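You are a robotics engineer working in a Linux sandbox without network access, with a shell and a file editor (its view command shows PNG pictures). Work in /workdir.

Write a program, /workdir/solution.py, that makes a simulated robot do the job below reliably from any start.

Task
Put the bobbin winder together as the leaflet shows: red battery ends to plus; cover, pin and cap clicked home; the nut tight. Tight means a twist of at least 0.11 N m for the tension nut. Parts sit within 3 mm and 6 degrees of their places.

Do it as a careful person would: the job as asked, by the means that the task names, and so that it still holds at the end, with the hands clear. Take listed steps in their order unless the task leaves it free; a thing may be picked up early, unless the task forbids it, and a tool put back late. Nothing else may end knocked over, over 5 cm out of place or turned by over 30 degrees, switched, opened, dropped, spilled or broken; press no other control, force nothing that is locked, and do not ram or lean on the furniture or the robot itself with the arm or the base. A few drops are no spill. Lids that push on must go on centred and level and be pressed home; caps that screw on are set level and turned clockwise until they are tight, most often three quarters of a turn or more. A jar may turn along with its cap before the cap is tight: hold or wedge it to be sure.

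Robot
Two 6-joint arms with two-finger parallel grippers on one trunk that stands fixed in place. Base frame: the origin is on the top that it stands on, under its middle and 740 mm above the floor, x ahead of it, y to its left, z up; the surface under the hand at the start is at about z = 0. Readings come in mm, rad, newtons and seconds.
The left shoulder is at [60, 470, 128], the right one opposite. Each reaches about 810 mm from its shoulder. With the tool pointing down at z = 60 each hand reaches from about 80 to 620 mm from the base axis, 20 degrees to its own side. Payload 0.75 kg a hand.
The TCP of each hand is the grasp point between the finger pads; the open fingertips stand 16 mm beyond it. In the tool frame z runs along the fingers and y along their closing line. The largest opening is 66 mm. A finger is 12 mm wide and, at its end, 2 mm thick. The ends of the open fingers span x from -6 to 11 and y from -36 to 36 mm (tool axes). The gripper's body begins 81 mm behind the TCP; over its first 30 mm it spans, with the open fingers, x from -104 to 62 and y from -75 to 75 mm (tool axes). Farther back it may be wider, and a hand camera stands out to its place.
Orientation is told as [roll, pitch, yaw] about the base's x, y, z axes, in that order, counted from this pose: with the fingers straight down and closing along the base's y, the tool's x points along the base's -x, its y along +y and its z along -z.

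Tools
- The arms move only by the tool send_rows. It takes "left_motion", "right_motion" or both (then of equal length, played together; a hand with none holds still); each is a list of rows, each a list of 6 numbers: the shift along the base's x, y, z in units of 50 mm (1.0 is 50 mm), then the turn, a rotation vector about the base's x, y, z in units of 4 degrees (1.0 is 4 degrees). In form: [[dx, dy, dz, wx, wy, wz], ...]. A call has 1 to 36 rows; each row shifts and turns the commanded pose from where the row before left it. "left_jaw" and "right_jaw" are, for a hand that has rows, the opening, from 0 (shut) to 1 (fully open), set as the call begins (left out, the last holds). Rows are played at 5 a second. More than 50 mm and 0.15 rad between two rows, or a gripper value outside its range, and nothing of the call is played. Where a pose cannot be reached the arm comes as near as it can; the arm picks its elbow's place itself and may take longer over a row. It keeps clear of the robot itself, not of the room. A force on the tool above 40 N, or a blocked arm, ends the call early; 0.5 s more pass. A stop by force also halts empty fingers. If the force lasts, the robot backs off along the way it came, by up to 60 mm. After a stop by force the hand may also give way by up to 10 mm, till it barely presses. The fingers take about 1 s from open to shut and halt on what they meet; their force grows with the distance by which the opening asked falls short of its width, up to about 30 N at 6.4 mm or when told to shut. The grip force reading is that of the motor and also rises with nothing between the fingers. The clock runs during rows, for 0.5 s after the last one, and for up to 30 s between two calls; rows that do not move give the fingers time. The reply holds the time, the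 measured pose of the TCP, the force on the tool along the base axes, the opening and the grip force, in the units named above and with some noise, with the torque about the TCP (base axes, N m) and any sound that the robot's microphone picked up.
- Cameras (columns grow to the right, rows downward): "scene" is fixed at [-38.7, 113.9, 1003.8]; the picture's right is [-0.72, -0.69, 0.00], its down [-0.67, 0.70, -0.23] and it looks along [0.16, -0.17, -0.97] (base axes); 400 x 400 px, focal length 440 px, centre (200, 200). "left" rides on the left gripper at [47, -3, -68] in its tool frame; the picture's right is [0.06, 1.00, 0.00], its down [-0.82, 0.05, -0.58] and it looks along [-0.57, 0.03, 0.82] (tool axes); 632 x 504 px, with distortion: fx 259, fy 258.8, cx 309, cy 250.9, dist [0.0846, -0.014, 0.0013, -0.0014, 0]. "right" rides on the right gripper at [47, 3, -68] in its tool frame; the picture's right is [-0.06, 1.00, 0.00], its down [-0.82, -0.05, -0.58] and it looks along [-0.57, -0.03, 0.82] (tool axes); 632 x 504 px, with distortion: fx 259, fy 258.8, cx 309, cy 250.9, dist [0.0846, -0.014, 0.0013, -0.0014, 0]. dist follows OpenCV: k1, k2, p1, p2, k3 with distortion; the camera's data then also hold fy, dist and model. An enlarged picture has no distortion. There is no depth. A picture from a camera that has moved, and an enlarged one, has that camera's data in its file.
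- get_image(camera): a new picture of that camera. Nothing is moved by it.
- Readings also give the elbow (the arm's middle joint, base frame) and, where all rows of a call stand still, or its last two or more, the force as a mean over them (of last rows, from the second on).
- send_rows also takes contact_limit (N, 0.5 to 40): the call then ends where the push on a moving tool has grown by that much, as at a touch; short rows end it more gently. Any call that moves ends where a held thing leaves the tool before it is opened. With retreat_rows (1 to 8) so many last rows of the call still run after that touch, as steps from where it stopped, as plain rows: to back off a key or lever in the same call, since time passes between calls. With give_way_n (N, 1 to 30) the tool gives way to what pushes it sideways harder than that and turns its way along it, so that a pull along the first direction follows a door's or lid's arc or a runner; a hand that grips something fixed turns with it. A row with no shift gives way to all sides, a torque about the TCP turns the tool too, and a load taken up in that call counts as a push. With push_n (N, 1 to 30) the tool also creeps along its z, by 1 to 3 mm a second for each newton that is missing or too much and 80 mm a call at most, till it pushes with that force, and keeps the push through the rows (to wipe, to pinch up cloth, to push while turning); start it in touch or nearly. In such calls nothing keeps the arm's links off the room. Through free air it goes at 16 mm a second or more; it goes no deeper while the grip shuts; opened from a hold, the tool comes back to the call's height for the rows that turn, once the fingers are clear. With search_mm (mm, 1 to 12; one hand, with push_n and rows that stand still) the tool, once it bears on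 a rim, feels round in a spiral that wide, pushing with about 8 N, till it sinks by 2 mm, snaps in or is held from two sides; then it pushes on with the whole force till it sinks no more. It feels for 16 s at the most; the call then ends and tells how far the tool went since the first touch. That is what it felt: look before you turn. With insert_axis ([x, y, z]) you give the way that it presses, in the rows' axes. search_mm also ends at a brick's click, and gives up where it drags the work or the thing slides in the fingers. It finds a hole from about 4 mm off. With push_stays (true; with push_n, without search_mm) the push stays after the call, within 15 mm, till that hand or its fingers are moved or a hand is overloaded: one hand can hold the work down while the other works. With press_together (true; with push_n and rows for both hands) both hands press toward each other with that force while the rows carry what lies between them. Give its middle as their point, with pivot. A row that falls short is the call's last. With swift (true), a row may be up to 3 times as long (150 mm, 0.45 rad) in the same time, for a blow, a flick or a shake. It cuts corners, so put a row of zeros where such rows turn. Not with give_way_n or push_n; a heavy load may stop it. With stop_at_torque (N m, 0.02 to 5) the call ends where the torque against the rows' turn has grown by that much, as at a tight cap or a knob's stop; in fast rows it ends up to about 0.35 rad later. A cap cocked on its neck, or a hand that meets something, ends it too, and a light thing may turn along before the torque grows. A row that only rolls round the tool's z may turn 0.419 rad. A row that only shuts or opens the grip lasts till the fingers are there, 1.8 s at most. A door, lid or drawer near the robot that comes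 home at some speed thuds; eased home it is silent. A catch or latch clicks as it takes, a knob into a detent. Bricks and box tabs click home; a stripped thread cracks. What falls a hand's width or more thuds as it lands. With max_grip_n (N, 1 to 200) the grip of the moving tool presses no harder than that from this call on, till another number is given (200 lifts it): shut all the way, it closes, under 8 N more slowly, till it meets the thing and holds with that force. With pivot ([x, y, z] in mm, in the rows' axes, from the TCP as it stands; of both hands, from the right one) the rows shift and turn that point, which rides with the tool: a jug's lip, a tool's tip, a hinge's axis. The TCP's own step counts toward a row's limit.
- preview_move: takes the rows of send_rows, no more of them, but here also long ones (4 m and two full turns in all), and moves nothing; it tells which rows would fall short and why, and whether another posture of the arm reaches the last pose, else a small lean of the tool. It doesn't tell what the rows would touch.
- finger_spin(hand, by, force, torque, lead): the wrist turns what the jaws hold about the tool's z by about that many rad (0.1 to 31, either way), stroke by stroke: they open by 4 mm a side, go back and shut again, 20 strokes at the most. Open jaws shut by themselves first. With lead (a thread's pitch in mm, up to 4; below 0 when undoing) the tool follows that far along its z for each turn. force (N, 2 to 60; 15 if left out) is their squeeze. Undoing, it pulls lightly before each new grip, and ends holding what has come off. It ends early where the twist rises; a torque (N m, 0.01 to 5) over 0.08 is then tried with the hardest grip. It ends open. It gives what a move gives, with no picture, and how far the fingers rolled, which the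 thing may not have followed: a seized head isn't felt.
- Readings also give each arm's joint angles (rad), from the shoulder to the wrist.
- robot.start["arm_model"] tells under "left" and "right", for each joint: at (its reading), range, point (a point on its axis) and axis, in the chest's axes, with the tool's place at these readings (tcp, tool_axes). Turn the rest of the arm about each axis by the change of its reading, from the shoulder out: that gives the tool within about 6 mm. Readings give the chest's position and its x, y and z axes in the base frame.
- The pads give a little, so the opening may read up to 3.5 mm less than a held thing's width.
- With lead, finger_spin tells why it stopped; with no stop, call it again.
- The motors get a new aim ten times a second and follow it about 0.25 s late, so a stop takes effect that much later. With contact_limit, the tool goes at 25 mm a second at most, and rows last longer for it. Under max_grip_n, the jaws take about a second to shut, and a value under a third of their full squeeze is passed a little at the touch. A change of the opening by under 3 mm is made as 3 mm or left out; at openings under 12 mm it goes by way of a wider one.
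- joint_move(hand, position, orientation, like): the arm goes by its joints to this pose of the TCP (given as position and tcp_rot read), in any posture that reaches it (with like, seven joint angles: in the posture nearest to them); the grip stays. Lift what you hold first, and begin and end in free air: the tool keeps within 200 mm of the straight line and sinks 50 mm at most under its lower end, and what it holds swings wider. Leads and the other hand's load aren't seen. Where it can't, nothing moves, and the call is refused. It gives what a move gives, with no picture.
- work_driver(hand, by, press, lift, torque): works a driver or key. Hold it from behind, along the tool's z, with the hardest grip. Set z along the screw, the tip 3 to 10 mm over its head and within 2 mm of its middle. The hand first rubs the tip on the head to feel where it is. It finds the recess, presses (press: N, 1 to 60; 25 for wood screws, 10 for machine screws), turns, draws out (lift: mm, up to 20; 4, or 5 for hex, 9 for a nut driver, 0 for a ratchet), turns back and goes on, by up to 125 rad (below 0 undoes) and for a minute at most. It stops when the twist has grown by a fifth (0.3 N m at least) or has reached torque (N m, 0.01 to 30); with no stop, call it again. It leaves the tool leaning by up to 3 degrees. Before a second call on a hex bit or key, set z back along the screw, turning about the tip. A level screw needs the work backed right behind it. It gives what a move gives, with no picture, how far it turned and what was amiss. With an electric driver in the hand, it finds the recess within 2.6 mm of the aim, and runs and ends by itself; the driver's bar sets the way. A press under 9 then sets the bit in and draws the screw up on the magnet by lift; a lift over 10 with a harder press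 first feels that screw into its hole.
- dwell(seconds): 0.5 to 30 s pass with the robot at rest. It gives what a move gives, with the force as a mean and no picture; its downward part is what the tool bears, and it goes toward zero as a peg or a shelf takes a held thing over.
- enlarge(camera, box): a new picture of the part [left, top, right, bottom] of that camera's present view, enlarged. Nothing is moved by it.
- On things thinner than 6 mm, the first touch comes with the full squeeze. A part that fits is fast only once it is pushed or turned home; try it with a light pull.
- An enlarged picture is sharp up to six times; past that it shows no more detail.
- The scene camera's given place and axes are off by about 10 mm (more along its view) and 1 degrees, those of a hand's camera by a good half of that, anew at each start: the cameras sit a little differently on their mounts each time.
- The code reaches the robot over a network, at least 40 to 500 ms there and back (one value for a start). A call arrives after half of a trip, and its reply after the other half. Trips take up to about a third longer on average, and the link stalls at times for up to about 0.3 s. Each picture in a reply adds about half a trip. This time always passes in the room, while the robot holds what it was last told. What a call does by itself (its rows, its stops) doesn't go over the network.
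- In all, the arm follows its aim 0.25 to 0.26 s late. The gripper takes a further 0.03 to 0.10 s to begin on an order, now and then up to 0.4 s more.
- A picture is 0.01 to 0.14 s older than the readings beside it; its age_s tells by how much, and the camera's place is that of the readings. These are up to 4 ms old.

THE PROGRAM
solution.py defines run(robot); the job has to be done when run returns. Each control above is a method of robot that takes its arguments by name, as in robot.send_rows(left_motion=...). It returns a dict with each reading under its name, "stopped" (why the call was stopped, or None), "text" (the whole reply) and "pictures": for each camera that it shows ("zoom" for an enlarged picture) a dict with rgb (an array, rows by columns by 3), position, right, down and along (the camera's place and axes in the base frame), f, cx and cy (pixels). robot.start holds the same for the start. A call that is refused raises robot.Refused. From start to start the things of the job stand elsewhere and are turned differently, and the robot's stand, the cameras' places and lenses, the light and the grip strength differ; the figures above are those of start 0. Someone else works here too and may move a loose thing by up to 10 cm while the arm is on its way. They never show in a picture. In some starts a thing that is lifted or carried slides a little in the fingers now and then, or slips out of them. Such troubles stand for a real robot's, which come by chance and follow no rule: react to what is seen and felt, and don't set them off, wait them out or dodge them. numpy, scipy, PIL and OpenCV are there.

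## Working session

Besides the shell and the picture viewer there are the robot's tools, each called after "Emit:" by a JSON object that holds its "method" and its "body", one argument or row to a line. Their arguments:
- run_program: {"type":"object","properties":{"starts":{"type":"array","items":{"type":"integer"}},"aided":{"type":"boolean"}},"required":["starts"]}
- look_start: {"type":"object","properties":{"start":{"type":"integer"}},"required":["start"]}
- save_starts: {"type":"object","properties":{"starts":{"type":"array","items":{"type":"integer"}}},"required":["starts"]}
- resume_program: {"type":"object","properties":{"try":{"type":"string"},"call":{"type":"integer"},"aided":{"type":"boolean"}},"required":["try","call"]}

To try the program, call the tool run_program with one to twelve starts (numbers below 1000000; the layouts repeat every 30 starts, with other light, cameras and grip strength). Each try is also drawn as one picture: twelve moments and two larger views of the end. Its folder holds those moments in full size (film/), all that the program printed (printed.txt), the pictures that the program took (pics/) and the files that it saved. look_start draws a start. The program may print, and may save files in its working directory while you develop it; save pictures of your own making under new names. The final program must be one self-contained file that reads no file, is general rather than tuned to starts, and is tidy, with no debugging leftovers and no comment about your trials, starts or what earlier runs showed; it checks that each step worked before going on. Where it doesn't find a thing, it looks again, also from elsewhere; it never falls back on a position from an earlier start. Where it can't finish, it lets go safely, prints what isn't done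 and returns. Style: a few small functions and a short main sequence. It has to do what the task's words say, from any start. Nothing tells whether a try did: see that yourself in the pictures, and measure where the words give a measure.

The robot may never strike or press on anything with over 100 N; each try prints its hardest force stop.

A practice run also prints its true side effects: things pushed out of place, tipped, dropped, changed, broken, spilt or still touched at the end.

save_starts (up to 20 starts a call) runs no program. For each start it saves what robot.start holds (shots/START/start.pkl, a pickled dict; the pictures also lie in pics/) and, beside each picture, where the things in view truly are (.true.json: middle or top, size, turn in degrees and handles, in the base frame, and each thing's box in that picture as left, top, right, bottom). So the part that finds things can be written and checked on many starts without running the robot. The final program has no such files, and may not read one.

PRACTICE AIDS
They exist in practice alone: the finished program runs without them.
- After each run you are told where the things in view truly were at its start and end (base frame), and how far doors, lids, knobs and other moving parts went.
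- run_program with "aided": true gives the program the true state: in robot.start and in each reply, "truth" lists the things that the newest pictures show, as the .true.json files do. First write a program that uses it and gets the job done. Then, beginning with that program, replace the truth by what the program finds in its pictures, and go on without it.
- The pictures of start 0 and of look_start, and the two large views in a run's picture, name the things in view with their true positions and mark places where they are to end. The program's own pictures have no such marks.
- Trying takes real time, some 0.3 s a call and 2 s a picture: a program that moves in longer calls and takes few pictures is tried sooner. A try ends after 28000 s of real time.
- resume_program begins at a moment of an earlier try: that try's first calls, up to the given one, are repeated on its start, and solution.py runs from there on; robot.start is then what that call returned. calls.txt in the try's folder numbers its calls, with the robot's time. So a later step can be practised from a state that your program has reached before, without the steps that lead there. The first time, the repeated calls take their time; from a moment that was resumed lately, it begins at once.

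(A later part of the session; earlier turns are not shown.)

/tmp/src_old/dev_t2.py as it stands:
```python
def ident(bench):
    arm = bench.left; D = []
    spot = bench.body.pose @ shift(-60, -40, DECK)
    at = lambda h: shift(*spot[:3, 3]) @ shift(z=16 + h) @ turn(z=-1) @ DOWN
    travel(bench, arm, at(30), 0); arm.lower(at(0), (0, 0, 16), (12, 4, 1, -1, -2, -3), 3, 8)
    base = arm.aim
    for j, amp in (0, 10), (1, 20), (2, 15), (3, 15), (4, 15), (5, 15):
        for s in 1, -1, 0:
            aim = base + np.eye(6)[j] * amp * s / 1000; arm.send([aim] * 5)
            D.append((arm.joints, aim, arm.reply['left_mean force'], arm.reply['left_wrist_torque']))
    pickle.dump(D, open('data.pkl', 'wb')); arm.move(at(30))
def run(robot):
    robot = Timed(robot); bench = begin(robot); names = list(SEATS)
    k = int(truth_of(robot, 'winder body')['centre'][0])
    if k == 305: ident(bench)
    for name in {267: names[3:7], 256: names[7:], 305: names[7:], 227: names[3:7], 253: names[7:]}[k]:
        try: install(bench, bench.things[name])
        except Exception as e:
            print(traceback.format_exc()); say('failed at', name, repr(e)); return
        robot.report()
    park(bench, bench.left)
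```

```bash
cd /workdir; cat src/70_plan.py src/80_handle.py
```

```text
# ---------------------------------------------------------------- choosing grips

# approach and hold are the tool's poses in the thing's frame before and after the fingers close.
Plan = namedtuple("Plan", "cost arm approach opening hold places")


def likenesses(thing, pose):
    """The poses in which the thing looks the same as at pose."""
    if thing.symmetry == "roll":
        return [pose @ shift(z=7) @ turn(x=a) @ shift(z=-7) for a in span(41 * DEG, 5 * DEG)]
    return [pose @ turn(z=a * DEG) for a in range(0, 360, 15 if thing.symmetry == "round" else 180)]


def holds(thing, deepest, fitting):
    """The ways to grip a thing, as poses of the tool in its frame, each with its drawback; the best come first."""
    screwed = fitting and thing.name == "nut"
    pitches = (0,) if screwed else (0, 10, -10, 20, -20, 30, -30, 45, -45, 60, -60)
    offsets = (0, 25, -25, 50, -50) if thing.symmetry == "half" else (0,)
    yaws = (0,) if thing.symmetry != "roll" else (0, 180) if fitting else (0, 180, 90, 270)
    found = []
    for pitch, along, yaw in itertools.product(np.radians(pitches), offsets, np.radians(yaws)):
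        depth = (min(thing.depth, deepest) - 5 * abs(np.sin(pitch))) / np.cos(pitch)
        if pitch == 0 or depth > min(2, thing.depth / 3):
            hold = shift(along, 0, thing.bite) @ turn(z=yaw) @ turn(y=-pitch) @ DOWN
            found.append((5 * abs(pitch) + abs(along) / 20, hold @ shift(0 if screwed else -PAD_X, 0, depth - TIP_Z)))
    return sorted(found, key=lambda pair: pair[0])


def posture_cost(arm, pose, rise):
    """How awkward the arm's posture is at pose; infinite where it cannot come down to it from rise above."""
    q = arm.solve(pose, 1)
    if q is None or arm.solve(shift(z=rise) @ pose, 1) is None:
        return np.inf
    return 3 * np.arccos(min(1, -pose[2, 2])) + 0.05 * q[5] ** 2 + 2 * max(0, 1.1 - q[2])


def crowding_cost(bench, arm, pose, cloud, opening, rise):
    """How tight the room is for the open hand on its way down to pose; infinite where it would touch something."""
    tips = apply(pose, grid((-2.6, 7.6), (-opening / 2, opening / 2), [TIP_Z]))
    floor = bench.floor(tips)
    if (tips[:, 2] < floor - (4 if arm.held else 1.1)).any():
        return np.inf
    cloud = cloud[(cloud[:, 2] > max(tips[:, 2].min(), floor.min()) + 0.2) | (distance(cloud[:, :2], tips[0, :2]) > 90)]
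    gaps = []
    for height in 0, rise / 2, rise:
        gaps.append(bench.clearance(arm, shift(z=height) @ pose, cloud, opening))
        if gaps[-1] < (0.3 if arm.held else 1.5):
            return np.inf
    return 12 / gaps[0]


def best_pose(bench, arm, poses, cloud, opening, rise):
    """The least cost of working at any of these tool poses, and its index."""
    best = np.inf, 0
    costs = [posture_cost(arm, pose, rise) for pose in poses] + bench.variety * bench.random.random(len(poses))
    for cost, index in sorted(zip(costs, itertools.count())):
        if cost + 0.6 < best[0]:
            best = min(best, (cost + crowding_cost(bench, arm, poses[index], cloud, opening, rise), index))
    return best


def best_likeness(bench, arm, thing, hold, poses, rise):
    """The least cost of a hold on the thing at any of these poses, and the pose that has it."""
    if not poses:
        return 0, None
    cloud = bench.cloud(thing)
    cloud = cloud[distance(cloud, poses[0][:3, 3]) < 330]
    cost, index = best_pose(bench, arm, [pose @ hold for pose in poses], cloud, thing.width_in(hold) + ROOM, rise)
    return cost, poses[index]


def swivels(thing, hold):
    """How the closing fingers may have to turn the thing into a hold, with the drawback and the opening this needs."""
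    yield 0, np.eye(4), thing.width_in(hold) + ROOM
    pivot = shift(apply(hold, (PAD_X, 0, TIP_Z))[0], 0, thing.bite)
    for yaw, roll in itertools.product((0, 15, -15, 30, -30), (0, 8, -8)) if thing.symmetry == "half" else ():
        if yaw or roll:
            swivel = pivot @ turn(z=yaw * DEG) @ turn(x=roll * DEG) @ inv(pivot)
            yield 4 + abs(yaw) / 5 + abs(roll) / 4, swivel, thing.width + ROOM + 2 + 0.6 * abs(yaw)


def plan_grip(bench, arm, thing, places, rise, fitting=False):
    """The best way to take the thing and bring it to one of places."""
    best, cloud = Plan(np.inf, arm, None, None, None, places), bench.cloud(thing)
    cloud, bite = cloud[distance(cloud, thing.pose[:3, 3]) < 330], apply(thing.pose, [(0, 0, thing.bite)])
    looks = likenesses(thing, thing.pose)
    for drawback, hold in holds(thing, min(bite[0, 2] - bench.floor(bite)[0], np.inf if fitting else thing.bite + 1), fitting):
        for extra, swivel, opening in swivels(thing, hold):
            if drawback + extra < best.cost - 1 and not (fitting and extra):
                poses = [look @ swivel @ hold for look in looks]
                cost, index = best_pose(bench, arm, poses, cloud, opening, thing.height + 15)
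                cost += drawback + extra
                if cost < best.cost and (cost := cost + best_likeness(bench, arm, thing, hold, places, rise)[0]) < best.cost:
                    best = Plan(cost, arm, inv(thing.pose) @ poses[index], opening, hold, places)
    return best


def free_spots(bench, thing):
    """Level places with room for the thing in the strip between the arms, each with its drawback; the best come first."""
    spots = grid(np.arange(170, 440, 12.0), span(108, 12), [0])
    spots[:, 2] = bench.floor(spots)
    cloud, (length, breadth) = bench.cloud(thing), np.abs(thing.corners[:, :2]).max(0)
    rim, ranked = grid((-length - 4, length + 4), (-breadth - 4, breadth + 4), [0]), []
    for spot in spots[spots[:, 2] < DECK]:
        around = cloud[(cloud[:, 2] > spot[2] + 0.5) & (distance(cloud, spot) < length + 90)]
        ways = [(spot - arm.shoulder)[:2] * (1, -arm.side) for arm in (bench.left, bench.right)]
        awkward = sum(max(0, norm(way) - 520) / 25 + max(0, np.arctan2(way[1], way[0]) / DEG - 70) / 2 for way in ways)
        for yaw in [0] if thing.symmetry == "round" else np.arange(6) * 30 * DEG:
            pose = shift(*spot) @ turn(z=yaw)
            near = apply(inv(pose), around)
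            beside = np.hypot(np.maximum(np.abs(near[:, 0]) - length + breadth, 0), near[:, 1]) - breadth
            free = (beside - 0.3 * np.minimum(near[:, 2], 60)).min(initial=20)
            if free > 2 and (bench.floor(apply(pose, rim)) == spot[2]).all():
                ranked.append((20 / free + awkward, pose))
    return sorted(ranked, key=lambda pair: pair[0])


def poses_at(thing, spot):
    return likenesses(thing, spot) + (likenesses(thing, spot @ turn(z=np.pi)) if thing.symmetry == "roll" else [])


def plan_relay(bench, thing):
    """The best way for either arm to move the thing to a spot where the left one can take it well."""
    plans, hold = [], holds(thing, thing.bite, False)[0][1]
    arms = [arm for arm in (bench.left, bench.right) if plan_grip(bench, arm, thing, None, 0).cost < np.inf]
    for cost, spot in free_spots(bench, thing)[:150:3] if arms else ():
        places = poses_at(thing, spot)
        cost += 2 * best_likeness(bench, bench.left, thing, hold, places, 30)[0]
        for plan in [plan_grip(bench, arm, thing, places, 30) for arm in arms if cost < np.inf]:
            plans += [plan._replace(cost=cost + plan.cost)] if plan.cost < np.inf else []
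        if len(plans) > 5:
            break
    return min(plans, key=lambda plan: plan.cost, default=None)


def seats(bench, part):
    return likenesses(part, bench.body.pose @ shift(*SEATS[part.name][0]))


def plan_fit(bench, part):
    return plan_grip(bench, bench.left, part, seats(bench, part), SEATS[part.name][1] + 15, True)


# ---------------------------------------------------------------- taking and setting down

def check_grip(bench, arm):
    thing = arm.held
    if not -4.5 < arm.width - thing.width_in(inv(arm.grip)) < 2.5:
        arm.held = None
        raise bench.lose(thing, "is not in the hand")


def take(bench, thing, plan):
    """Picks the thing up as planned."""
    cost, arm, approach, opening, hold, _ = plan
    if cost == np.inf:
        raise Setback(f"no grip on the {thing.name}")
    park(bench, bench.left if arm is bench.right else bench.right)
    clear = thing.height - thing.bite + thing.depth + 3
    travel(bench, arm, shift(z=clear + 14) @ thing.pose @ approach, min(OPEN, opening + 16))
    if not measure(bench, arm, thing):
        raise bench.lose(thing, "is not where it was")
    goal = thing.pose @ approach
    arm.move(shift(z=clear + 9) @ goal, opening=opening)
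    arm.settle(shift(z=clear + 9) @ goal, (0, 0, TIP_Z), 1.2)
    on_floor = apply(goal, [(0, 0, TIP_Z)])[0, 2] < bench.floor(goal[None, :3, 3])[0] + 1.5
    arm.lower(goal, (0, 0, TIP_Z), (clear + 1, 2, 0, -1.5, -3, -4.5)[:6 if on_floor else 3], clear, 3.5)
    arm.rest(6, 0, max_grip_n=thing.squeeze)
    miss = change(arm.pose, goal)[:3] @ arm.pose[:3, :3]
    arm.held, arm.grip = thing, shift(miss[0], 0, miss[2]) @ inv(hold)
    check_grip(bench, arm)
    arm.rise(70 if thing.name == "pin" else 30)
    check_grip(bench, arm)


def carry(bench, arm, places, rise):
    """Brings the held part to rise above the best of places and measures it in the hand; returns that place."""
    cost, place = best_likeness(bench, arm, arm.held, inv(arm.grip), places, rise)
    if cost == np.inf:
        raise Setback(f"the {arm.held.name} cannot be brought there as it is held")
    hovers = [shift(z=rise + extra) @ place @ inv(arm.grip) for extra in (25, 12, 0)]
    travel(bench, arm, next(pose for pose in hovers if arm.solve(pose, 0.5) is not None))
    check_grip(bench, arm)
    measure_held(bench, arm)
    return place


def let_go(arm, rise):
    thing = arm.held
    thing.pose = arm.pose @ arm.grip
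    arm.rest(5, thing.width_in(inv(arm.grip)) + ROOM)
    arm.held = None
    arm.rise(rise)


def set_down(bench, arm, places):
    thing = arm.held
    place = carry(bench, arm, places, 15)
    arm.move(shift(z=20) @ place @ inv(arm.grip))
    arm.lower(place @ inv(arm.grip), arm.grip[:3, 3], (12, 4, *np.arange(1, -8, -1.5)), 3, 4)
    let_go(arm, thing.height + 20)
    thing.pose = levelled(thing.pose, place[2, 3])


def insert(arm, place, lead):
    """Lowers the held part into place from above the rim, lead higher; returns how far above place it stops."""
    goal, tip = place @ inv(arm.grip), arm.grip[:3, 3]
    arm.move(shift(z=lead + 12) @ goal)
    arm.settle(shift(z=lead + 12) @ goal, tip)
    stops = [lead + 4, lead - 1.5, lead - 4, *np.arange(lead - 7, 3, -7), 1, -1.5, -4, -7]
    arm.lower(goal, tip, stops, lead + 3)
    if change(goal, arm.pose)[2] > lead - 3:
        arm.feel(8, 4)
    return change(goal, arm.pose)[2]


def relay(bench, thing):
    """Moves the thing to where the left arm can take it well, after any part that is in the way."""
    loose = [part for part in bench.standing(thing) if part in bench.parts and part.seat is None and part.name != "pin"]
    neighbours = sorted(loose, key=lambda part: distance(apply(part.pose, part.cloud), thing.pose[:3, 3]).min())[:3]
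    while not (plan := plan_relay(bench, thing)):
        if not neighbours:
            raise Setback(f"no way to move the {thing.name}")
        other = neighbours.pop(0)
        pose, other.pose = other.pose, None
        helps, other.pose = plan_relay(bench, thing), pose
        if helps and (plan := plan_relay(bench, other)):
            take(bench, other, plan)
            set_down(bench, plan.arm, plan.places)
    take(bench, thing, plan)
    set_down(bench, plan.arm, plan.places)


def relay_pin(bench):
    """The pin cannot stand by itself, so the right arm hands it over standing in the spool."""
    pin, spool, arm = bench.things["pin"], bench.things["spool"], bench.right
    if max(plan_fit(bench, spool).cost, plan_grip(bench, arm, pin, likenesses(pin, spool.pose), 72).cost) > 6:
        relay(bench, spool)
    take(bench, pin, plan_grip(bench, arm, pin, likenesses(pin, spool.pose), 72))
    place = inv(spool.pose) @ carry(bench, arm, likenesses(pin, spool.pose), 72)
    arm.move(shift(z=72) @ spool.pose @ place @ inv(arm.grip))
    if not measure(bench, arm, spool) or insert(arm, spool.pose @ place, spool.height) > 20:
        raise Setback("the pin did not go into the spool")
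    let_go(arm, 40)
    pin.pose = spool.pose


# ---------------------------------------------------------------- fitting

def screw(bench, arm, place):
    """Runs the held nut down stroke by stroke and tightens it."""
    nut = arm.held
    tip = arm.grip[:3, 3]
    for stroke in range(12):
        done = not arm.roll(2.9, stop_at_torque=0.08)
        print("   stroke", arm.joints[5], change(place @ shift(*tip) @ inv(shift(*tip)), arm.pose @ arm.grip)[:3], arm.torque, arm.reply["left_force"], arm.width)
        if done:
            break
        arm.send([arm.aim] * 4, nut.width + 7)
        arm.roll(-2.9)
        print("   back", arm.joints[5], change(place, arm.pose @ arm.grip)[:3], arm.torque, arm.reply["left_force"], arm.width)
        arm.send([arm.aim] * 5, 0)
    arm.rest(4, nut.width + 7)
    arm.roll(min(arm.aim[5], 0))
    arm.rest(5, 0, max_grip_n=200)
    for k in range(40):
        arm.roll(arm.aim[5] + 0.04)
        arm.send([arm.aim] * 2)
        print("   tighten", np.array([arm.aim[5], arm.joints[5]]), arm.torque, arm.reply["left_wrist_torque"], arm.width, arm.reply["left_grip_force"])


def fit_part(bench, arm, part):
    """Brings the held part to its seat and lowers it there."""
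    point, lead = SEATS[part.name]
    seat = inv(bench.body.pose) @ carry(bench, arm, seats(bench, part), lead + 15)
    arm.move(shift(z=lead + 16) @ bench.body.pose @ seat @ inv(arm.grip))
    if not measure_body(bench, arm, point):
        raise bench.lose(bench.body, "is not where it was")
    place = bench.body.pose @ seat
    print("   height", insert(arm, place, lead))
    if part.name in ("cover", "pin", "cap"):
        arm.rest(5, 0, max_grip_n=200)
        arm.press(place @ inv(arm.grip), arm.grip[:3, 3], 28)
        print("   height after press", change(place, arm.pose @ arm.grip)[:3], arm.reply[arm.name + "_grip_force"])
    if part.name == "nut":
        screw(bench, arm, place)
    let_go(arm, lead + 25)
    part.seat, part.pose = seat, place
    measure(bench, arm, part, 4, 0.2)
    print("   seat off", (inv(place) @ part.pose)[:3, 3])


def drag_body(bench, way):
    """Pulls the body by its stud over the table."""
    arm, body = bench.left, bench.body
    cloud, heading = bench.cloud(body), np.arctan2(way[1], way[0])
    grips = [turn(z=heading) @ turn(y=lean * DEG) @ turn(z=side * np.pi / 2) @ DOWN @ shift(-PAD_X, 0, -TIP_Z)
             for lean in (0, 8, 16, 24) for side in (-1, 1)]
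    stud = shift(*apply(body.pose, (*STUD, 50)))
    grip = grips[best_pose(bench, arm, [stud @ grip for grip in grips], cloud, 30, 60)[1]]
    travel(bench, arm, shift(z=55) @ stud @ grip, 30)
    if not measure_body(bench, arm, (*STUD, DECK)):
        raise bench.lose(body, "is not where it was")
    goal = shift(*apply(body.pose, (*STUD, 50))) @ grip
    arm.move(shift(z=45) @ goal)
    arm.lower(goal, (0, 0, TIP_Z), (37, 10, 0), 36)
    arm.rest(5, 0, max_grip_n=200)
    start = arm.pose
    for part in np.arange(10, norm(way) + 30, 10):
        arm.move(shift(*unit(way) * part) @ start, 3)
        print("   drag", change(start, arm.pose), arm.reply["left_force"], arm.width)
        if change(start, arm.pose)[:3] @ unit(way) > norm(way) - 5:
            break
    arm.rest(3)
    bench.put(body, shift(*change(start, arm.pose)[:2]) @ body.pose)
    arm.rest(5, 30)
    arm.rise(55)


def install(bench, part):
    plan = plan_fit(bench, part)
    if plan.cost > 8:
        relay_pin(bench) if part.name == "pin" else relay(bench, part)
        plan = plan_fit(bench, part)
    take(bench, part, plan)
    fit_part(bench, bench.left, part)
```

```bash
cd /workdir; cat src/dev_common.py src/dev_t2.py tools/build.sh
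```

```text
# ================================================================ dev only
import pickle, time, sys, traceback, collections, builtins
np.set_printoptions(precision=2, suppress=True, linewidth=200)
SHOT = [0]; NOW = [0]; CALLS = [0]
LOG = open('log.txt', 'w', buffering=1)
def print(*a, **k): k.pop('file', None); builtins.print(*a, **k, file=LOG)
say = builtins.print
def N(v): return '(' + ','.join(f'{x:.1f}'.replace('-0.0', '0').replace('.0', '') for x in v) + ')'
def pack(v): return dict(png=cv2.imencode('.png', v.raw)[1], focal=v.focal, centre=v.centre, dist=v.distortion, eye=v.eye, joints=getattr(v, 'joints', None), screens=[([(p.colour, p.corners) for p in m], pose) for m, pose in v.screens])
def overlay(view, items, label=''):
    im = np.ascontiguousarray(view.raw[..., ::-1]).copy()
    im = (255 * (im / 255.) ** .8).astype(np.uint8)
    for model, pose, col in items:
        rows = outline(view, model, pose, 5)
        P = apply(pose, rows[:, :3]); ok = view.shows(P)
        for u in view.project(P[ok]): cv2.circle(im, tuple(np.round(u * 8).astype(int)), 5, col, -1, cv2.LINE_AA, 3)
    cv2.putText(im, label, (5, 18), 0, .55, (0, 255, 255), 1, cv2.LINE_AA)
    return im
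_vi = View.__init__
def vi(self, picture): _vi(self, picture); self.raw = np.asarray(picture['rgb'])
View.__init__ = vi
FITS = []
_fit = fit
def fit(views, model, guess, doubt, *a, **k):
    r = _fit(views, model, guess, doubt, *a, **k); FITS.append((views, model, guess, r)); return r
def traced(name):
    f = globals()[name]
    def g(*a, **k):
        before = [x.pose for x in a if isinstance(x, Thing)]; FITS.clear(); t = time.process_time()
        cam = [x for x in a if isinstance(x, Camera)]; cam = cam[0] if cam else a[0].scene; held = cam.held; r = f(*a, **k)
        if FITS:
            views, model, guess, (pose, q, H) = FITS[-1] if name in ('sight', 'measure_body') else max(FITS, key=lambda x: x[3][1])
            th = [x for x in a if isinstance(x, Thing)]
            th = th[0].name if th else held.name if name == 'measure_held' else ''
            if name == 'measure': guess = before[0]
            SHOT[0] += 1; d = change(np.eye(4), inv(guess) @ pose); d[3:] /= DEG
            print(f'  [{SHOT[0]:03d}] {name} {cam.name[0]} {th} q={q:.2f} at {N(pose[:3, 3])} tilt {np.degrees(np.arccos(min(1, pose[2, 2]))):.1f} d={N(d)}')
            pickle.dump(dict(kind=name, thing=th, arm=cam.name, views=[pack(v) for v in views], guess=guess, pose=pose, q=q, tool=getattr(cam, 'pose', None), before=before, marks=[(t.name, t.pose) for t in a[0].things.values()] if isinstance(a[0], Bench) else None), open(f'f{SHOT[0]:03d}.pkl', 'wb'))
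            cv2.imwrite(f'f{SHOT[0]:03d}.jpg', overlay(views[-1], [(model, pose, (255, 0, 255))], f'{SHOT[0]} {name} {th} {q:.2f}'))
        return r
    globals()[name] = g
for n in ('calibrate_camera', 'calibrate_scene', 'sight', 'measure', 'measure_held', 'measure_body'): traced(n)
_snap = snap; TILE = [0]
def snap(bench, camera, thing, around=None):
    v = _snap(bench, camera, thing, around)
    if thing is None:
        TILE[0] += 1; pickle.dump(dict(view=pack(v), around=around, cam=camera.name, marks=[(t.name, t.pose) for t in bench.things.values()]), open(f't{TILE[0]:03d}.pkl', 'wb'))
    return v
def noted(name, show=lambda a, r: ''):
    f = globals()[name]
    def g(*a, **k):
        r = f(*a, **k); print(f'{name}', *[x.name for x in a if isinstance(x, (Thing, Camera))], show(a, r), f't={NOW[0]:.0f} cpu={time.process_time():.0f} call={CALLS[0]}'); return r
    globals()[name] = g
def where(ths): return [(t.name, None if t.pose is None else t.pose[:3, 3].round().tolist()) for t in ths]
noted('search_large', lambda a, r: where(a[2])); noted('search_small', lambda a, r: where(a[2])); noted('calibrate_arms', lambda a, r: (r, round(calibrate_joints(a[0]), 1) if a[0].sightings else 0))
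noted('insert', lambda a, r: round(r, 1)); noted('set_down')
_take = take
def take(bench, thing, plan):
    if plan.approach is not None: print('take', plan.arm.name, thing.name, round(plan.cost, 1), 'lean', round(np.degrees(np.arccos(min(1, -(thing.pose @ plan.approach)[2, 2])))), f't={NOW[0]:.0f} cpu={time.process_time():.0f}')
    return _take(bench, thing, plan)
_read = Arm.read
def read(self, reply):
    _read(self, reply); NOW[0] = reply['time_s']
    extra = [l for l in reply.get('text', '').split('\n') if not l.startswith(('left', 'right', 'chest', 'time_s', 'stops so far')) or 'short' in l]
    if extra and reply is not self.robot.start: print('    !', self.name[0], round(reply['time_s']), CALLS[0], extra)
Arm.read = read
NAMES = {'body': 'winder body', 'tray': 'tray', 'leaflet': 'leaflet', 'cover': 'cover', 'spool': 'thread', 'cap': 'cap', 'spring': 'spring', 'nut': 'nut', 'rest': 'rest', 'pin': 'pin', 'bobbin': 'large bobbin'}
def truth_of(robot, name, k=0):
    t = [t for t in robot.start.get('truth', []) if name in t['name']]
    return t[k] if len(t) > k else None
def compare(bench, robot):
    o = []
    for n, tn in NAMES.items():
        t, th = truth_of(robot, tn), bench.things[n]
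        if th.pose is None: o.append(f'{n} LOST')
        elif t:
            d = apply(th.pose, (0, 0, th.height / 2)) - t['centre'] - (*(bench.tray.pose[:2, 3] - truth_of(robot, 'tray')['centre'][:2]), 0)
            if norm(d) > 9: o.append(f'{n} {d.round()}')
    return o
def state(bench):
    return dict(things={n: (t.pose, t.seat) for n, t in bench.things.items()}, eye=bench.scene.plain.eye, extra={k: v for k, v in vars(bench).items() if isinstance(v, (np.ndarray, int, float))},
                arms=[(a.errors, a.mount, a.told_mount, a.aim, a.joints, a.held and a.held.name, a.grip) for a in (bench.left, bench.right)])
def checkpoint(bench): pickle.dump(state(bench), open(f's{CALLS[0]:04d}.pkl', 'wb'))
def restore(bench, path):
    s = pickle.load(open(path, 'rb')); bench.scene.plain.eye = s['eye']; vars(bench).update(s['extra'])
    for n, (p, seat) in s['things'].items(): bench.things[n].pose, bench.things[n].seat = p, seat
    for a, v in zip((bench.left, bench.right), s['arms']):
        a.errors, a.mount, a.told_mount, a.aim, a.joints, h, a.grip = v; a.held = h and bench.things[h]
def saving(name):
    f = globals()[name]
    def g(bench, *a, **k): checkpoint(bench); print(f'-- {name}', *[x.name for x in a if isinstance(x, Thing)], 'call', CALLS[0], f't={NOW[0]:.0f}'); return f(bench, *a, **k)
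    globals()[name] = g
for n in ('install', 'fit_part', 'screw', 'drag_body'): saving(n)
_lower = Arm.lower
def lower(self, goal, point, *a, **k):
    log = []; mv = self.send
    def m(*b, **c): mv(*b, **c); log.append(np.r_[change(goal @ shift(*point), self.pose @ shift(*point))[:3], self.load])
    self.send = m
    try: r = _lower(self, goal, point, *a, **k)
    finally:
        del self.send
        print('    lower', self.name[0], ' '.join(f'({l[0]:.1f},{l[1]:.1f},{l[2]:.1f}|{l[3]:.0f})' for l in log))
    return r
Arm.lower = lower
_cg = check_grip
def check_grip(bench, arm):
    if getattr(arm, 'lastw', None) != arm.width: print('    width', arm.width, arm.held.width, arm.reply[arm.name + '_grip_force'])
    arm.lastw = arm.width; _cg(bench, arm)
SPENT = collections.Counter(); COUNT = collections.Counter()
class Timed:
    def __init__(self, robot): self._r = robot; self.t0 = time.time()
    def __getattr__(self, n):
        f = getattr(self._r, n)
        if n in ('start', 'Refused'): return f
        def g(**k):
            t = time.time(); CALLS[0] += 1
            try: return f(**k)
            finally: SPENT[n] += time.time() - t; COUNT[n] += 1
        return g
    def report(self): print('  real', round(time.time() - self.t0), 'cpu', round(time.process_time()), 'sim', NOW[0], {k: (COUNT[k], round(v)) for k, v in SPENT.items()})


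def run(robot):
    robot = Timed(robot); bench = Bench(robot); names = list(SEATS)
    key = tuple(int(x) for x in truth_of(robot, 'winder body')['centre'][:2])
    try:
        try: survey(bench)
        finally: say(compare(bench, robot)); robot.report()
        if key == (145, 189): drag_body(bench, np.array([75., 20, 0])); measure_body(bench, bench.left, (*STUD, DECK))
        for name in {(267, 165): names[3:7], (227, 104): names[3:7], (305, 211): names[7:], (253, 167): names[7:], (145, 189): names[:3], (186, 194): names[:3]}.get(key, []):
            install(bench, bench.things[name]); robot.report()
        park_both(bench)
    except Exception as e:
        print(traceback.format_exc()); say('failed', repr(e))
#!/bin/bash
# build.sh [dev tail]: joins src/[0-9]*.py (and the dev files) into solution.py
cd /workdir
if [ -n "$1" ]; then cat src/[0-9]*.py src/dev_common.py src/dev_$1.py > solution.py; else cat src/[0-9]*.py > solution.py; fi
python -m py_compile solution.py && wc -l solution.py
```

```bash
cd /workdir; for s in 5 10; do echo == $s; sed -n '/-- install/,$p' runs/026_start$s/log.txt | cut -c1-330; done
```

```text
== 5
-- install first disc call 90 t=113
take left first disc 5.0 lean 10 t=113 cpu=49
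  [031] measure l first disc q=0.85 at (344.1,-49.5,15.9) tilt 0.0 d=(0.2,-0.1,0,0,0,0)
    lower l (-0.8,0.4,8.8|3) (-0.6,0.2,1.3|2) (-0.3,0.2,-0.6|2)
    width 23.7 25 23.0
-- fit_part first disc call 99 t=164
  [032] measure_held l first disc q=0.77 at (280,217.6,124.6) tilt 0.4 d=(-1.3,0.1,0.5,-0.3,0.4,0)
  [033] measure_body l  q=0.82 at (312,211.2,-0.2) tilt 0.2 d=(0,0.1,-0.1,0,0,0)
    lower l (-0.4,0.5,41.7|2) (-0.3,0.5,36.5|2) (-0.1,-0.1,34.5|2) (0.1,-0.2,30.9|3) (-0.5,0.3,23.3|2) (-0.3,-0.3,17.0|4) (-0.2,-0.2,9.6|3) (-0.1,-0.2,0.7|3) (0.0,-0.3,-0.4|12)
insert left -0.4 t=189 cpu=50 call=117
   height -0.3800403859792425
  [034] measure l first disc q=0.88 at (278.3,215,45.5) tilt 0.2 d=(0.8,-0.5,-0.3,0,0,0)
   seat off [ 0.78 -0.5  -0.34]
  real 345 cpu 50 sim 194.5 {'send_rows': (42, 161), 'joint_move': (19, 22), 'get_image': (18, 27), 'enlarge': (41, 57)}
-- install second disc call 120 t=194
take left second disc 7.6 lean 20 t=194 cpu=50
  [035] measure l second disc q=0.57 at (334.5,-98.9,15.9) tilt 0.0 d=(0.4,0.5,0,0,0,0)
    lower l (-0.5,0.5,9.0|2) (-0.7,0.2,0.7|2) (-0.6,0.3,-1.1|1)
-- fit_part second disc call 133 t=217
  [036] measure_held l second disc q=0.82 at (277.2,216.6,122.5) tilt 0.8 d=(-1.9,0.1,-1.3,-0.2,0.4,0)
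  [037] measure_body l  q=0.83 at (312.2,210.4,-0.4) tilt 0.1 d=(0.1,0.1,-0.2,0.1,0,-0.1)
    lower l (-1.2,0.5,38.5|2) (-0.2,-0.0,33.4|6) (0.1,-0.1,32.4|8) (0.3,-0.2,30.0|10)
insert left 30.0 t=246 cpu=51 call=152
   height 29.979306038531774
  [038] measure l second disc q=0.79 at (277.9,214.9,46) tilt 0.1 d=(0.3,-0.2,-3.5,0,0,0)
   seat off [ 0.25 -0.24 -3.55]
  real 444 cpu 52 sim 250.5 {'send_rows': (70, 248), 'joint_move': (21, 25), 'get_image': (19, 29), 'enlarge': (45, 63)}
-- install spring call 155 t=250
take right spring 5.3 lean 0 t=250 cpu=55
  [039] measure r spring q=0.55 at (263.3,-173.1,8) tilt 0.0 d=(-1.4,0.8,0,0,0,0)
    lower r (0.2,0.9,16.1|3) (0.1,0.3,2.2|2) (-0.1,0.5,-0.1|2)
    width 11.7 11.6 13.3
  [040] measure_held r spring q=0.62 at (253.8,35.9,38.7) tilt 0.2 d=(1,-0.1,-0.4,-0.1,-0.1,0)
    lower r (1.0,-0.2,11.8|2) (-0.3,0.1,4.0|3) (-0.2,0.2,0.8|2) (-0.0,0.5,0.1|7)
set_down right  t=293 cpu=55 call=177
take left spring 2.3 lean 0 t=293 cpu=56
  [041] measure l spring q=0.44 at (250.6,35.2,-0.2) tilt 0.0 d=(-2.1,2.9,-0.2,0,0,0)
Traceback (most recent call last):
  File "solution.py", line 1484, in run
    install(bench, bench.things[name]); robot.report()
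    ~~~~~~~^^^^^^^^^^^^^^^^^^^^^^^^^^^
  File "solution.py", line 1444, in g
    def g(bench, *a, **k): checkpoint(bench); print(f'-- {name}', *[x.name for x in a if isinstance(x, Thing)], 'call', CALLS[0], f't={NOW[0]:.0f}'); return f(bench, *a, **k)
                                                                                                                                                             ~^^^^^^^^^^^^^^^^
  File "solution.py", line 1350, in install
    take(bench, part, plan)
    ~~~~^^^^^^^^^^^^^^^^^^^
  File "solution.py", line 1413, in take
    return _take(bench, thing, plan)
  File "solution.py", line 1187, in take
    raise bench.lose(thing, "is not where it was")
<run_path>.Setback: the spring is not where it was

== 10
-- install first disc call 90 t=107
take left first disc 3.4 lean 0 t=107 cpu=49
  [031] measure l first disc q=0.73 at (312.6,-43,17.5) tilt 0.0 d=(0.1,-0.8,1.4,0,0,0)
    lower l (-1.0,1.4,6.3|2) (-0.1,-0.2,1.4|2) (-0.2,-0.1,-1.2|1)
    width 23.7 25 22.4
-- fit_part first disc call 100 t=154
  [032] measure_held l first disc q=0.84 at (267.2,138.9,122.8) tilt 0.6 d=(0.8,0.1,-0.5,-0.4,0.2,0)
  [033] measure_body l  q=0.82 at (249.7,166.3,0.3) tilt 0.3 d=(0.1,0.2,0.3,0.2,-0.1,0)
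    lower l (0.4,-0.0,42.3|1) (0.3,0.2,37.2|3) (0.4,-0.5,34.1|3) (0.4,-0.5,32.4|3) (0.3,-0.5,24.5|2) (0.2,-0.6,17.6|3) (0.2,-0.6,10.4|2) (0.4,-0.8,1.9|4) (0.3,-0.9,0.2|8) (0.4,-1.0,0.1|13)
insert left 0.1 t=178 cpu=50 call=119
   height 0.1133487859607385
  [034] measure l first disc q=0.86 at (267,136.4,45.7) tilt 0.2 d=(0,-0.2,-0.5,0,0,0)
   seat off [ 0.02 -0.17 -0.48]
  real 335 cpu 50 sim 182.6 {'send_rows': (44, 158), 'joint_move': (19, 21), 'get_image': (18, 24), 'enlarge': (41, 52)}
-- install second disc call 122 t=183
take left second disc 6.5 lean 10 t=183 cpu=51
  [035] measure l second disc q=0.55 at (311.7,-92.1,17.1) tilt 0.0 d=(-1.1,-1.2,1.1,0,0,0)
    lower l (0.5,0.4,9.1|2) (0.1,0.7,0.8|2) (0.5,-0.1,-0.7|2)
-- fit_part second disc call 136 t=207
  [036] measure_held l second disc q=0.85 at (266.2,138.1,125.2) tilt 0.5 d=(-0.3,0.1,1.9,-0.2,-0.3,0)
  [037] measure_body l  q=0.82 at (250,166.4,0.6) tilt 0.3 d=(0,0,0.1,-0.2,0,0)
    lower l (0.1,-0.1,37.8|2) (0.2,0.0,34.5|4) (-0.3,-1.7,30.3|2) (-0.2,-1.7,27.5|2) (-0.1,-1.7,19.9|3) (-0.2,-1.8,14.2|2) (-0.1,-1.7,6.5|2) (-0.2,-1.8,2.6|6) (-0.2,-1.7,2.1|11)
insert left 2.1 t=239 cpu=52 call=160
   height 2.0937781526056227
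  [038] measure l second disc q=0.64 at (267.1,136.4,50.5) tilt 0.3 d=(0.6,0.1,-0.3,0,0,0)
   seat off [ 0.58  0.08 -0.27]
  real 445 cpu 52 sim 244.0 {'send_rows': (78, 257), 'joint_move': (21, 24), 'get_image': (19, 25), 'enlarge': (45, 56)}
-- install spring call 163 t=244
take right spring 5.2 lean 0 t=244 cpu=57
  [039] measure r spring q=0.54 at (331.9,-152.6,7.8) tilt 0.0 d=(-0.9,3,-0.1,0,0,0)
    lower r (0.3,-0.3,15.1|1) (0.4,-0.2,1.0|3) (0.4,-0.1,-0.6|2)
    width 11.7 11.6 12.4
  [040] measure_held r spring q=0.45 at (241.1,23.9,39.2) tilt 0.2 d=(-0.5,0.3,0,-0.1,0,0)
    lower r (-0.1,-0.4,10.7|2) (-0.0,-0.4,3.8|2) (-0.1,-0.5,1.1|2) (-0.2,-0.6,-0.4|6)
set_down right  t=287 cpu=58 call=185
take left spring 2.5 lean 0 t=287 cpu=58
  [041] measure l spring q=0.06 at (239.8,11.9,0) tilt 0.0 d=(-10.5,5,0,0,0,0)
Traceback (most recent call last):
  File "solution.py", line 1484, in run
    install(bench, bench.things[name]); robot.report()
    ~~~~~~~^^^^^^^^^^^^^^^^^^^^^^^^^^^
  File "solution.py", line 1444, in g
    def g(bench, *a, **k): checkpoint(bench); print(f'-- {name}', *[x.name for x in a if isinstance(x, Thing)], 'call', CALLS[0], f't={NOW[0]:.0f}'); return f(bench, *a, **k)
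                                                                                                                                                             ~^^^^^^^^^^^^^^^^
  File "solution.py", line 1350, in install
    take(bench, part, plan)
    ~~~~^^^^^^^^^^^^^^^^^^^
  File "solution.py", line 1413, in take
    return _take(bench, thing, plan)
  File "solution.py", line 1187, in take
    raise bench.lose(thing, "is not where it was")
<run_path>.Setback: the spring is not where it was
```

```bash
cd /workdir; for s in 7 17 6; do echo == $s; sed -n '/-- install\|-- drag/,$p' runs/026_start$s/log.txt | cut -c1-300 | grep -v '^  File\|^    [a-z]*(' ; done
```

```text
== 7
-- drag_body call 91 t=146
  [031] measure_body l  q=0.81 at (142.5,187.7,-0.1) tilt 0.1 d=(0.1,0.1,0.1,0.1,0,0)
    lower l (0.6,-1.0,37.4|3) (0.5,0.6,10.9|3) (-0.0,0.1,0.3|3)
   drag [ 5.28  2.38  0.22  0.    0.   -0.  ] [-6.0, 1.0, -0.3] 6.8
   drag [15.86  5.67  0.04  0.01  0.01 -0.01] [-8.5, 4.8, -0.4] 6.8
   drag [25.78  7.04  1.02  0.    0.   -0.  ] [-8.3, 2.4, 1.1] 6.5
   drag [35.18 10.58  0.03  0.01  0.01 -0.01] [-9.1, 5.2, 0.3] 6.8
   drag [44.69 12.75  0.22  0.01  0.01 -0.01] [-8.9, 4.4, 0.0] 6.8
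   drag [54.14 15.17  0.25  0.    0.01 -0.01] [-10.6, 4.5, 0.2] 6.8
   drag [64.29 17.13  0.15  0.    0.01 -0.01] [-9.6, 4.7, 0.7] 6.8
   drag [73.73 20.19  0.06  0.    0.01 -0.01] [-9.2, 4.8, -0.8] 6.8
  [032] measure_body l  q=0.24 at (216.4,209.7,0.2) tilt 0.1 d=(-1,0,0.9,-0.1,-0.1,1.2)
-- install first battery call 113 t=182
take right first battery 4.7 lean 0 t=182 cpu=52
  [033] measure r first battery q=0.78 at (156.4,-52.8,9.6) tilt 0.0 d=(1,0.5,1.6,0,0,0.4)
    lower r (0.5,-0.1,15.0|2) (0.2,-1.1,0.5|2) (0.5,-0.3,0.1|2)
    width 13.0 14 22.8
  [034] measure_held r first battery q=0.84 at (240.4,35.8,38.7) tilt 1.1 d=(0.3,0,-0.8,0,-1.2,0.1)
    lower r (-0.2,-0.4,12.1|1) (-0.1,-0.1,3.2|1) (0.1,0.2,1.1|10)
set_down right  t=218 cpu=53 call=133
take left first battery 2.1 lean 0 t=218 cpu=53
  [035] measure l first battery q=0.87 at (242.7,35.8,-0.3) tilt 0.0 d=(0.7,0,-0.3,0,0,-0.2)
    lower l (-0.1,-0.1,14.6|2) (-0.1,0.1,0.8|2) (-0.3,0.4,-0.2|2)
    width 13.0 14 23.0
-- fit_part first battery call 144 t=240
  [036] measure_held l first battery q=0.97 at (250.6,195.6,89.1) tilt 2.0 d=(-0.7,-0.2,2.1,0.1,1.7,0.2)
  [037] measure_body l  q=0.15 at (215.6,207.9,-0.2) tilt 0.2 d=(0.1,0,-0.2,0,0,0)
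Traceback (most recent call last):
<run_path>.Setback: the body is not where it was

== 17
-- install pin call 91 t=122
take right spool 8.3 lean 10 t=122 cpu=52
  [032] measure r spool q=0.78 at (560.6,-226.9,0.8) tilt 0.1 d=(-2,5,0.9,0,0,0)
    lower r (-0.2,0.2,23.9|1) (-0.0,0.2,2.0|2) (-0.0,0.1,1.0|2)
    width 36.8 37 22.7
Traceback (most recent call last):
<run_path>.Setback: no clear way for the right arm

== 6
-- install pin call 88 t=112
take right pin 2.8 lean 10 t=112 cpu=75
  [031] measure r pin q=0.75 at (381.8,-297.5,9.3) tilt 0.0 d=(1,-0.2,1.3,0,0,0)
    lower r (-0.1,0.1,32.3|2) (0.6,0.2,2.4|3) (0.3,-0.1,0.4|4)
    width 6.2 7.4 26.8
  [032] measure_held r pin q=0.93 at (381.8,-15,96.8) tilt 0.1 d=(0.2,0,1.6,0.1,-0.3,0)
  [033] measure r spool q=0.80 at (381.5,-16.1,2.2) tilt 0.1 d=(0,-1.7,2.4,0,0,0)
    lower r (-0.2,-0.7,58.2|2) (-0.2,-0.3,56.0|1) (-0.5,-0.8,50.4|1) (0.2,-0.1,48.2|3) (-0.2,-0.3,42.8|2) (-0.2,-0.5,33.2|2) (0.2,0.4,26.8|2) (-0.1,0.0,19.8|3) (-0.4,-0.3,12.5|2) (-0.2,-0.3,6.7|2) (-0.3,-0.6,1.1|7) (0.5,0.5,0.8|7) (1.9,2.9,0.7|14)
insert right 0.7 t=237 cpu=75 call=124
take left pin 4.6 lean 20 t=241 cpu=76
  [034] measure l pin q=0.77 at (378,-12.3,2.3) tilt 0.1 d=(-3.6,3.8,0.1,0,0,0)
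    lower l (-0.0,0.4,32.0|3) (-0.5,0.6,1.5|2) (-0.3,0.7,0.0|3)
    width 6.2 7.4 27.5
-- fit_part pin call 138 t=266
  [035] measure_held l pin q=0.91 at (242.8,186.2,91.2) tilt 0.4 d=(-0.9,0.1,0.2,0.1,0.3,0)
  [036] measure_body l  q=0.91 at (227.9,106,-0.4) tilt 0.1 d=(0.1,-0.1,-0.2,0,0,0)
    lower l (0.5,0.3,18.7|2) (0.0,-0.2,13.2|4) (0.1,0.1,11.4|6) (0.5,-0.5,9.3|6) (2.1,-3.7,7.4|10)
insert left 7.3 t=288 cpu=76 call=153
   height 7.349091098668666
    press 8 [ 0.25 -0.32  6.08] [0.1, -0.6, 13.9]
    ! l 293 156 ['heard: snap']
    press 12 [-0.64  1.33  1.49] [1.5, -0.1, 16.2]
   height after press [-0.64  1.33  1.49] 27.4
  [037] measure l pin q=0.71 at (242.3,185,36.4) tilt 0.2 d=(0.3,-0.1,0.6,0.1,0,0)
   seat off [ 0.28 -0.13  0.65]
  real 487 cpu 77 sim 297.4 {'send_rows': (76, 242), 'joint_move': (21, 26), 'get_image': (17, 27), 'enlarge': (45, 86)}
-- install rest call 159 t=297
take right rest 8.3 lean 0 t=297 cpu=81
  [038] measure r rest q=0.98 at (377.7,-161.9,17) tilt 0.0 d=(0.5,0,1.9,0,0,0)
    lower r (0.1,0.2,12.4|2) (0.1,0.2,1.5|2) (-0.4,-0.3,-0.2|2)
    width 44.7 46 22.4
  [039] measure_held r rest q=0.82 at (338.6,35.5,49.7) tilt 0.9 d=(0.3,-0.2,-0.1,0,0,0)
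    lower r (0.3,-0.9,10.8|2) (0.5,0.1,4.4|9) (0.5,0.2,4.3|15)
set_down right  t=338 cpu=81 call=179
take left rest 1.8 lean 0 t=338 cpu=81
  [040] measure l rest q=0.60 at (336.2,36.8,-1.6) tilt 0.0 d=(2.5,0,-1.6,0,0,0)
    lower l (0.2,0.5,11.9|2) (0.4,-0.2,2.3|2) (0.3,-0.4,1.8|9)
    width 44.7 46 21.7
-- fit_part rest call 190 t=361
  [041] measure_held l rest q=0.87 at (241.1,185.6,172.8) tilt 0.9 d=(-1,0,2,0.3,0.3,0)
  [042] measure_body l  q=0.91 at (228.1,106.4,0) tilt 0.1 d=(0,-0.1,0,0,-0.1,0)
    lower l (-0.3,0.4,88.4|2) (-0.0,0.0,82.9|3) (-0.1,0.4,80.6|2) (0.2,-0.4,77.7|2) (0.0,-0.2,70.2|3) (-0.5,-0.1,62.8|3) (-0.1,-0.7,55.7|3) (-0.1,-0.5,48.7|3) (-0.2,-0.6,41.0|3) (-0.3,-0.5,34.5|2) (-0.2,-0.4,26.9|2) (-0.0,-0.3,19.5|2) (-0.7,0.1,13.1|2) (-0.1,-0.4,5.2|2) (-0.2,-0.5,-0.1|11)
insert left -0.1 t=394 cpu=82 call=213
   height -0.10025653066161055
  [043] measure l rest q=0.96 at (242.3,185.2,50.3) tilt 0.1 d=(0.4,-0.4,0.3,0,0,0)
   seat off [ 0.45 -0.44  0.33]
  real 633 cpu 83 sim 401.2 {'send_rows': (120, 364), 'joint_move': (27, 34), 'get_image': (18, 28), 'enlarge': (51, 96)}
-- install spool call 216 t=401
take left spool 3.3 lean 10 t=401 cpu=83
  [044] measure l spool q=0.61 at (377.2,-11.6,0.8) tilt 0.1 d=(-4.4,4.5,-1.4,0,0,0)
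    lower l (-0.1,0.4,24.0|3) (-0.2,0.5,2.1|2) (-0.0,0.6,-0.3|3)
    width 36.7 37 22.8
-- fit_part spool call 229 t=425
  [045] measure_held l spool q=0.52 at (242.5,184.3,173.9) tilt 1.6 d=(0.5,0.2,-0.4,0.2,-1.6,0)
  [046] measure_body l  q=0.93 at (228.3,106.5,-0.3) tilt 0.2 d=(0.1,0,0,0,0,0)
    lower l (-0.0,0.6,81.3|2) (-0.0,0.4,76.5|3) (0.5,0.0,73.7|3) (0.2,0.3,70.1|4) (0.0,0.3,63.3|3) (0.2,0.1,56.2|3) (0.0,0.1,48.9|4) (0.2,0.2,42.0|2) (-0.0,0.1,34.1|2) (0.1,-0.2,27.5|2) (0.0,-0.1,20.6|2) (-0.1,0.1,12.7|3) (-0.1,0.1,6.1|3) (-0.1,0.2,0.2|4) (0.6,-1.0,0.2|16)
insert left 0.2 t=456 cpu=84 call=251
   height 0.1563616557172054
  [047] measure l spool q=0.30 at (242.5,185.4,56.8) tilt 0.2 d=(0.3,-0.3,0,0,0,0)
   seat off [ 0.34 -0.26 -0.  ]
  real 721 cpu 84 sim 463.1 {'send_rows': (151, 439), 'joint_move': (29, 37), 'get_image': (19, 30), 'enlarge': (55, 103)}
-- install cap call 254 t=463
take right cap 6.1 lean 2 t=463 cpu=85
  [048] measure r cap q=0.85 at (467.2,-326.5,1.5) tilt 0.6 d=(-1.1,-3.1,-6.3,0.9,0.3,0)
    lower r (0.6,0.9,14.1|3) (-0.1,0.4,2.4|2) (0.1,0.3,0.1|3)
    width 16.1 17.4 24.6
  [049] measure_held r cap q=0.79 at (338.6,22.9,41) tilt 0.2 d=(0,-0.2,0.1,0,0.3,0)
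    lower r (0.1,-0.3,10.3|1) (0.1,-0.2,3.6|2) (0.2,0.3,1.6|7)
set_down right  t=507 cpu=86 call=275
take left cap 1.8 lean 0 t=507 cpu=86
  [050] measure l cap q=0.75 at (335.6,25,-1.4) tilt 1.3 d=(2.7,0,-1.4,-0.3,1.3,0)
    lower l (-0.2,0.2,12.8|1) (0.0,-0.4,3.1|2) (0.2,-0.3,0.6|3)
    width 15.9 17.4 25.3
-- fit_part cap call 286 t=528
  [051] measure_held l cap q=0.80 at (241.3,185.8,174.8) tilt 1.1 d=(-0.8,0,1.3,-0.1,1,0)
  [052] measure_body l  q=0.97 at (228.1,106.6,-0.2) tilt 0.1 d=(0,-0.1,0,-0.1,-0.1,0)
    lower l (-0.2,-0.3,20.3|3) (-0.5,0.5,15.3|3) (-0.4,0.3,12.0|3) (0.1,-0.5,8.9|2) (-0.2,0.2,1.7|3) (-0.1,0.0,-1.4|2) (-0.4,0.2,-4.0|3) (0.3,-0.6,-4.7|11)
insert left -4.7 t=558 cpu=87 call=307
   height -4.651903826158986
    ! l 562 309 ['heard: snap']
    press 8 [ 0.2  -0.42 -5.76] [0.4, -1.4, 22.1]
   height after press [ 0.2  -0.42 -5.76] 24.8
  [053] measure l cap q=0.86 at (242.2,185.6,112.9) tilt 0.7 d=(0.2,-0.3,-5,0.6,0.2,0)
   seat off [ 0.21 -0.33 -4.96]
  real 867 cpu 87 sim 566.0 {'send_rows': (196, 564), 'joint_move': (35, 43), 'get_image': (20, 32), 'enlarge': (61, 112)}
```

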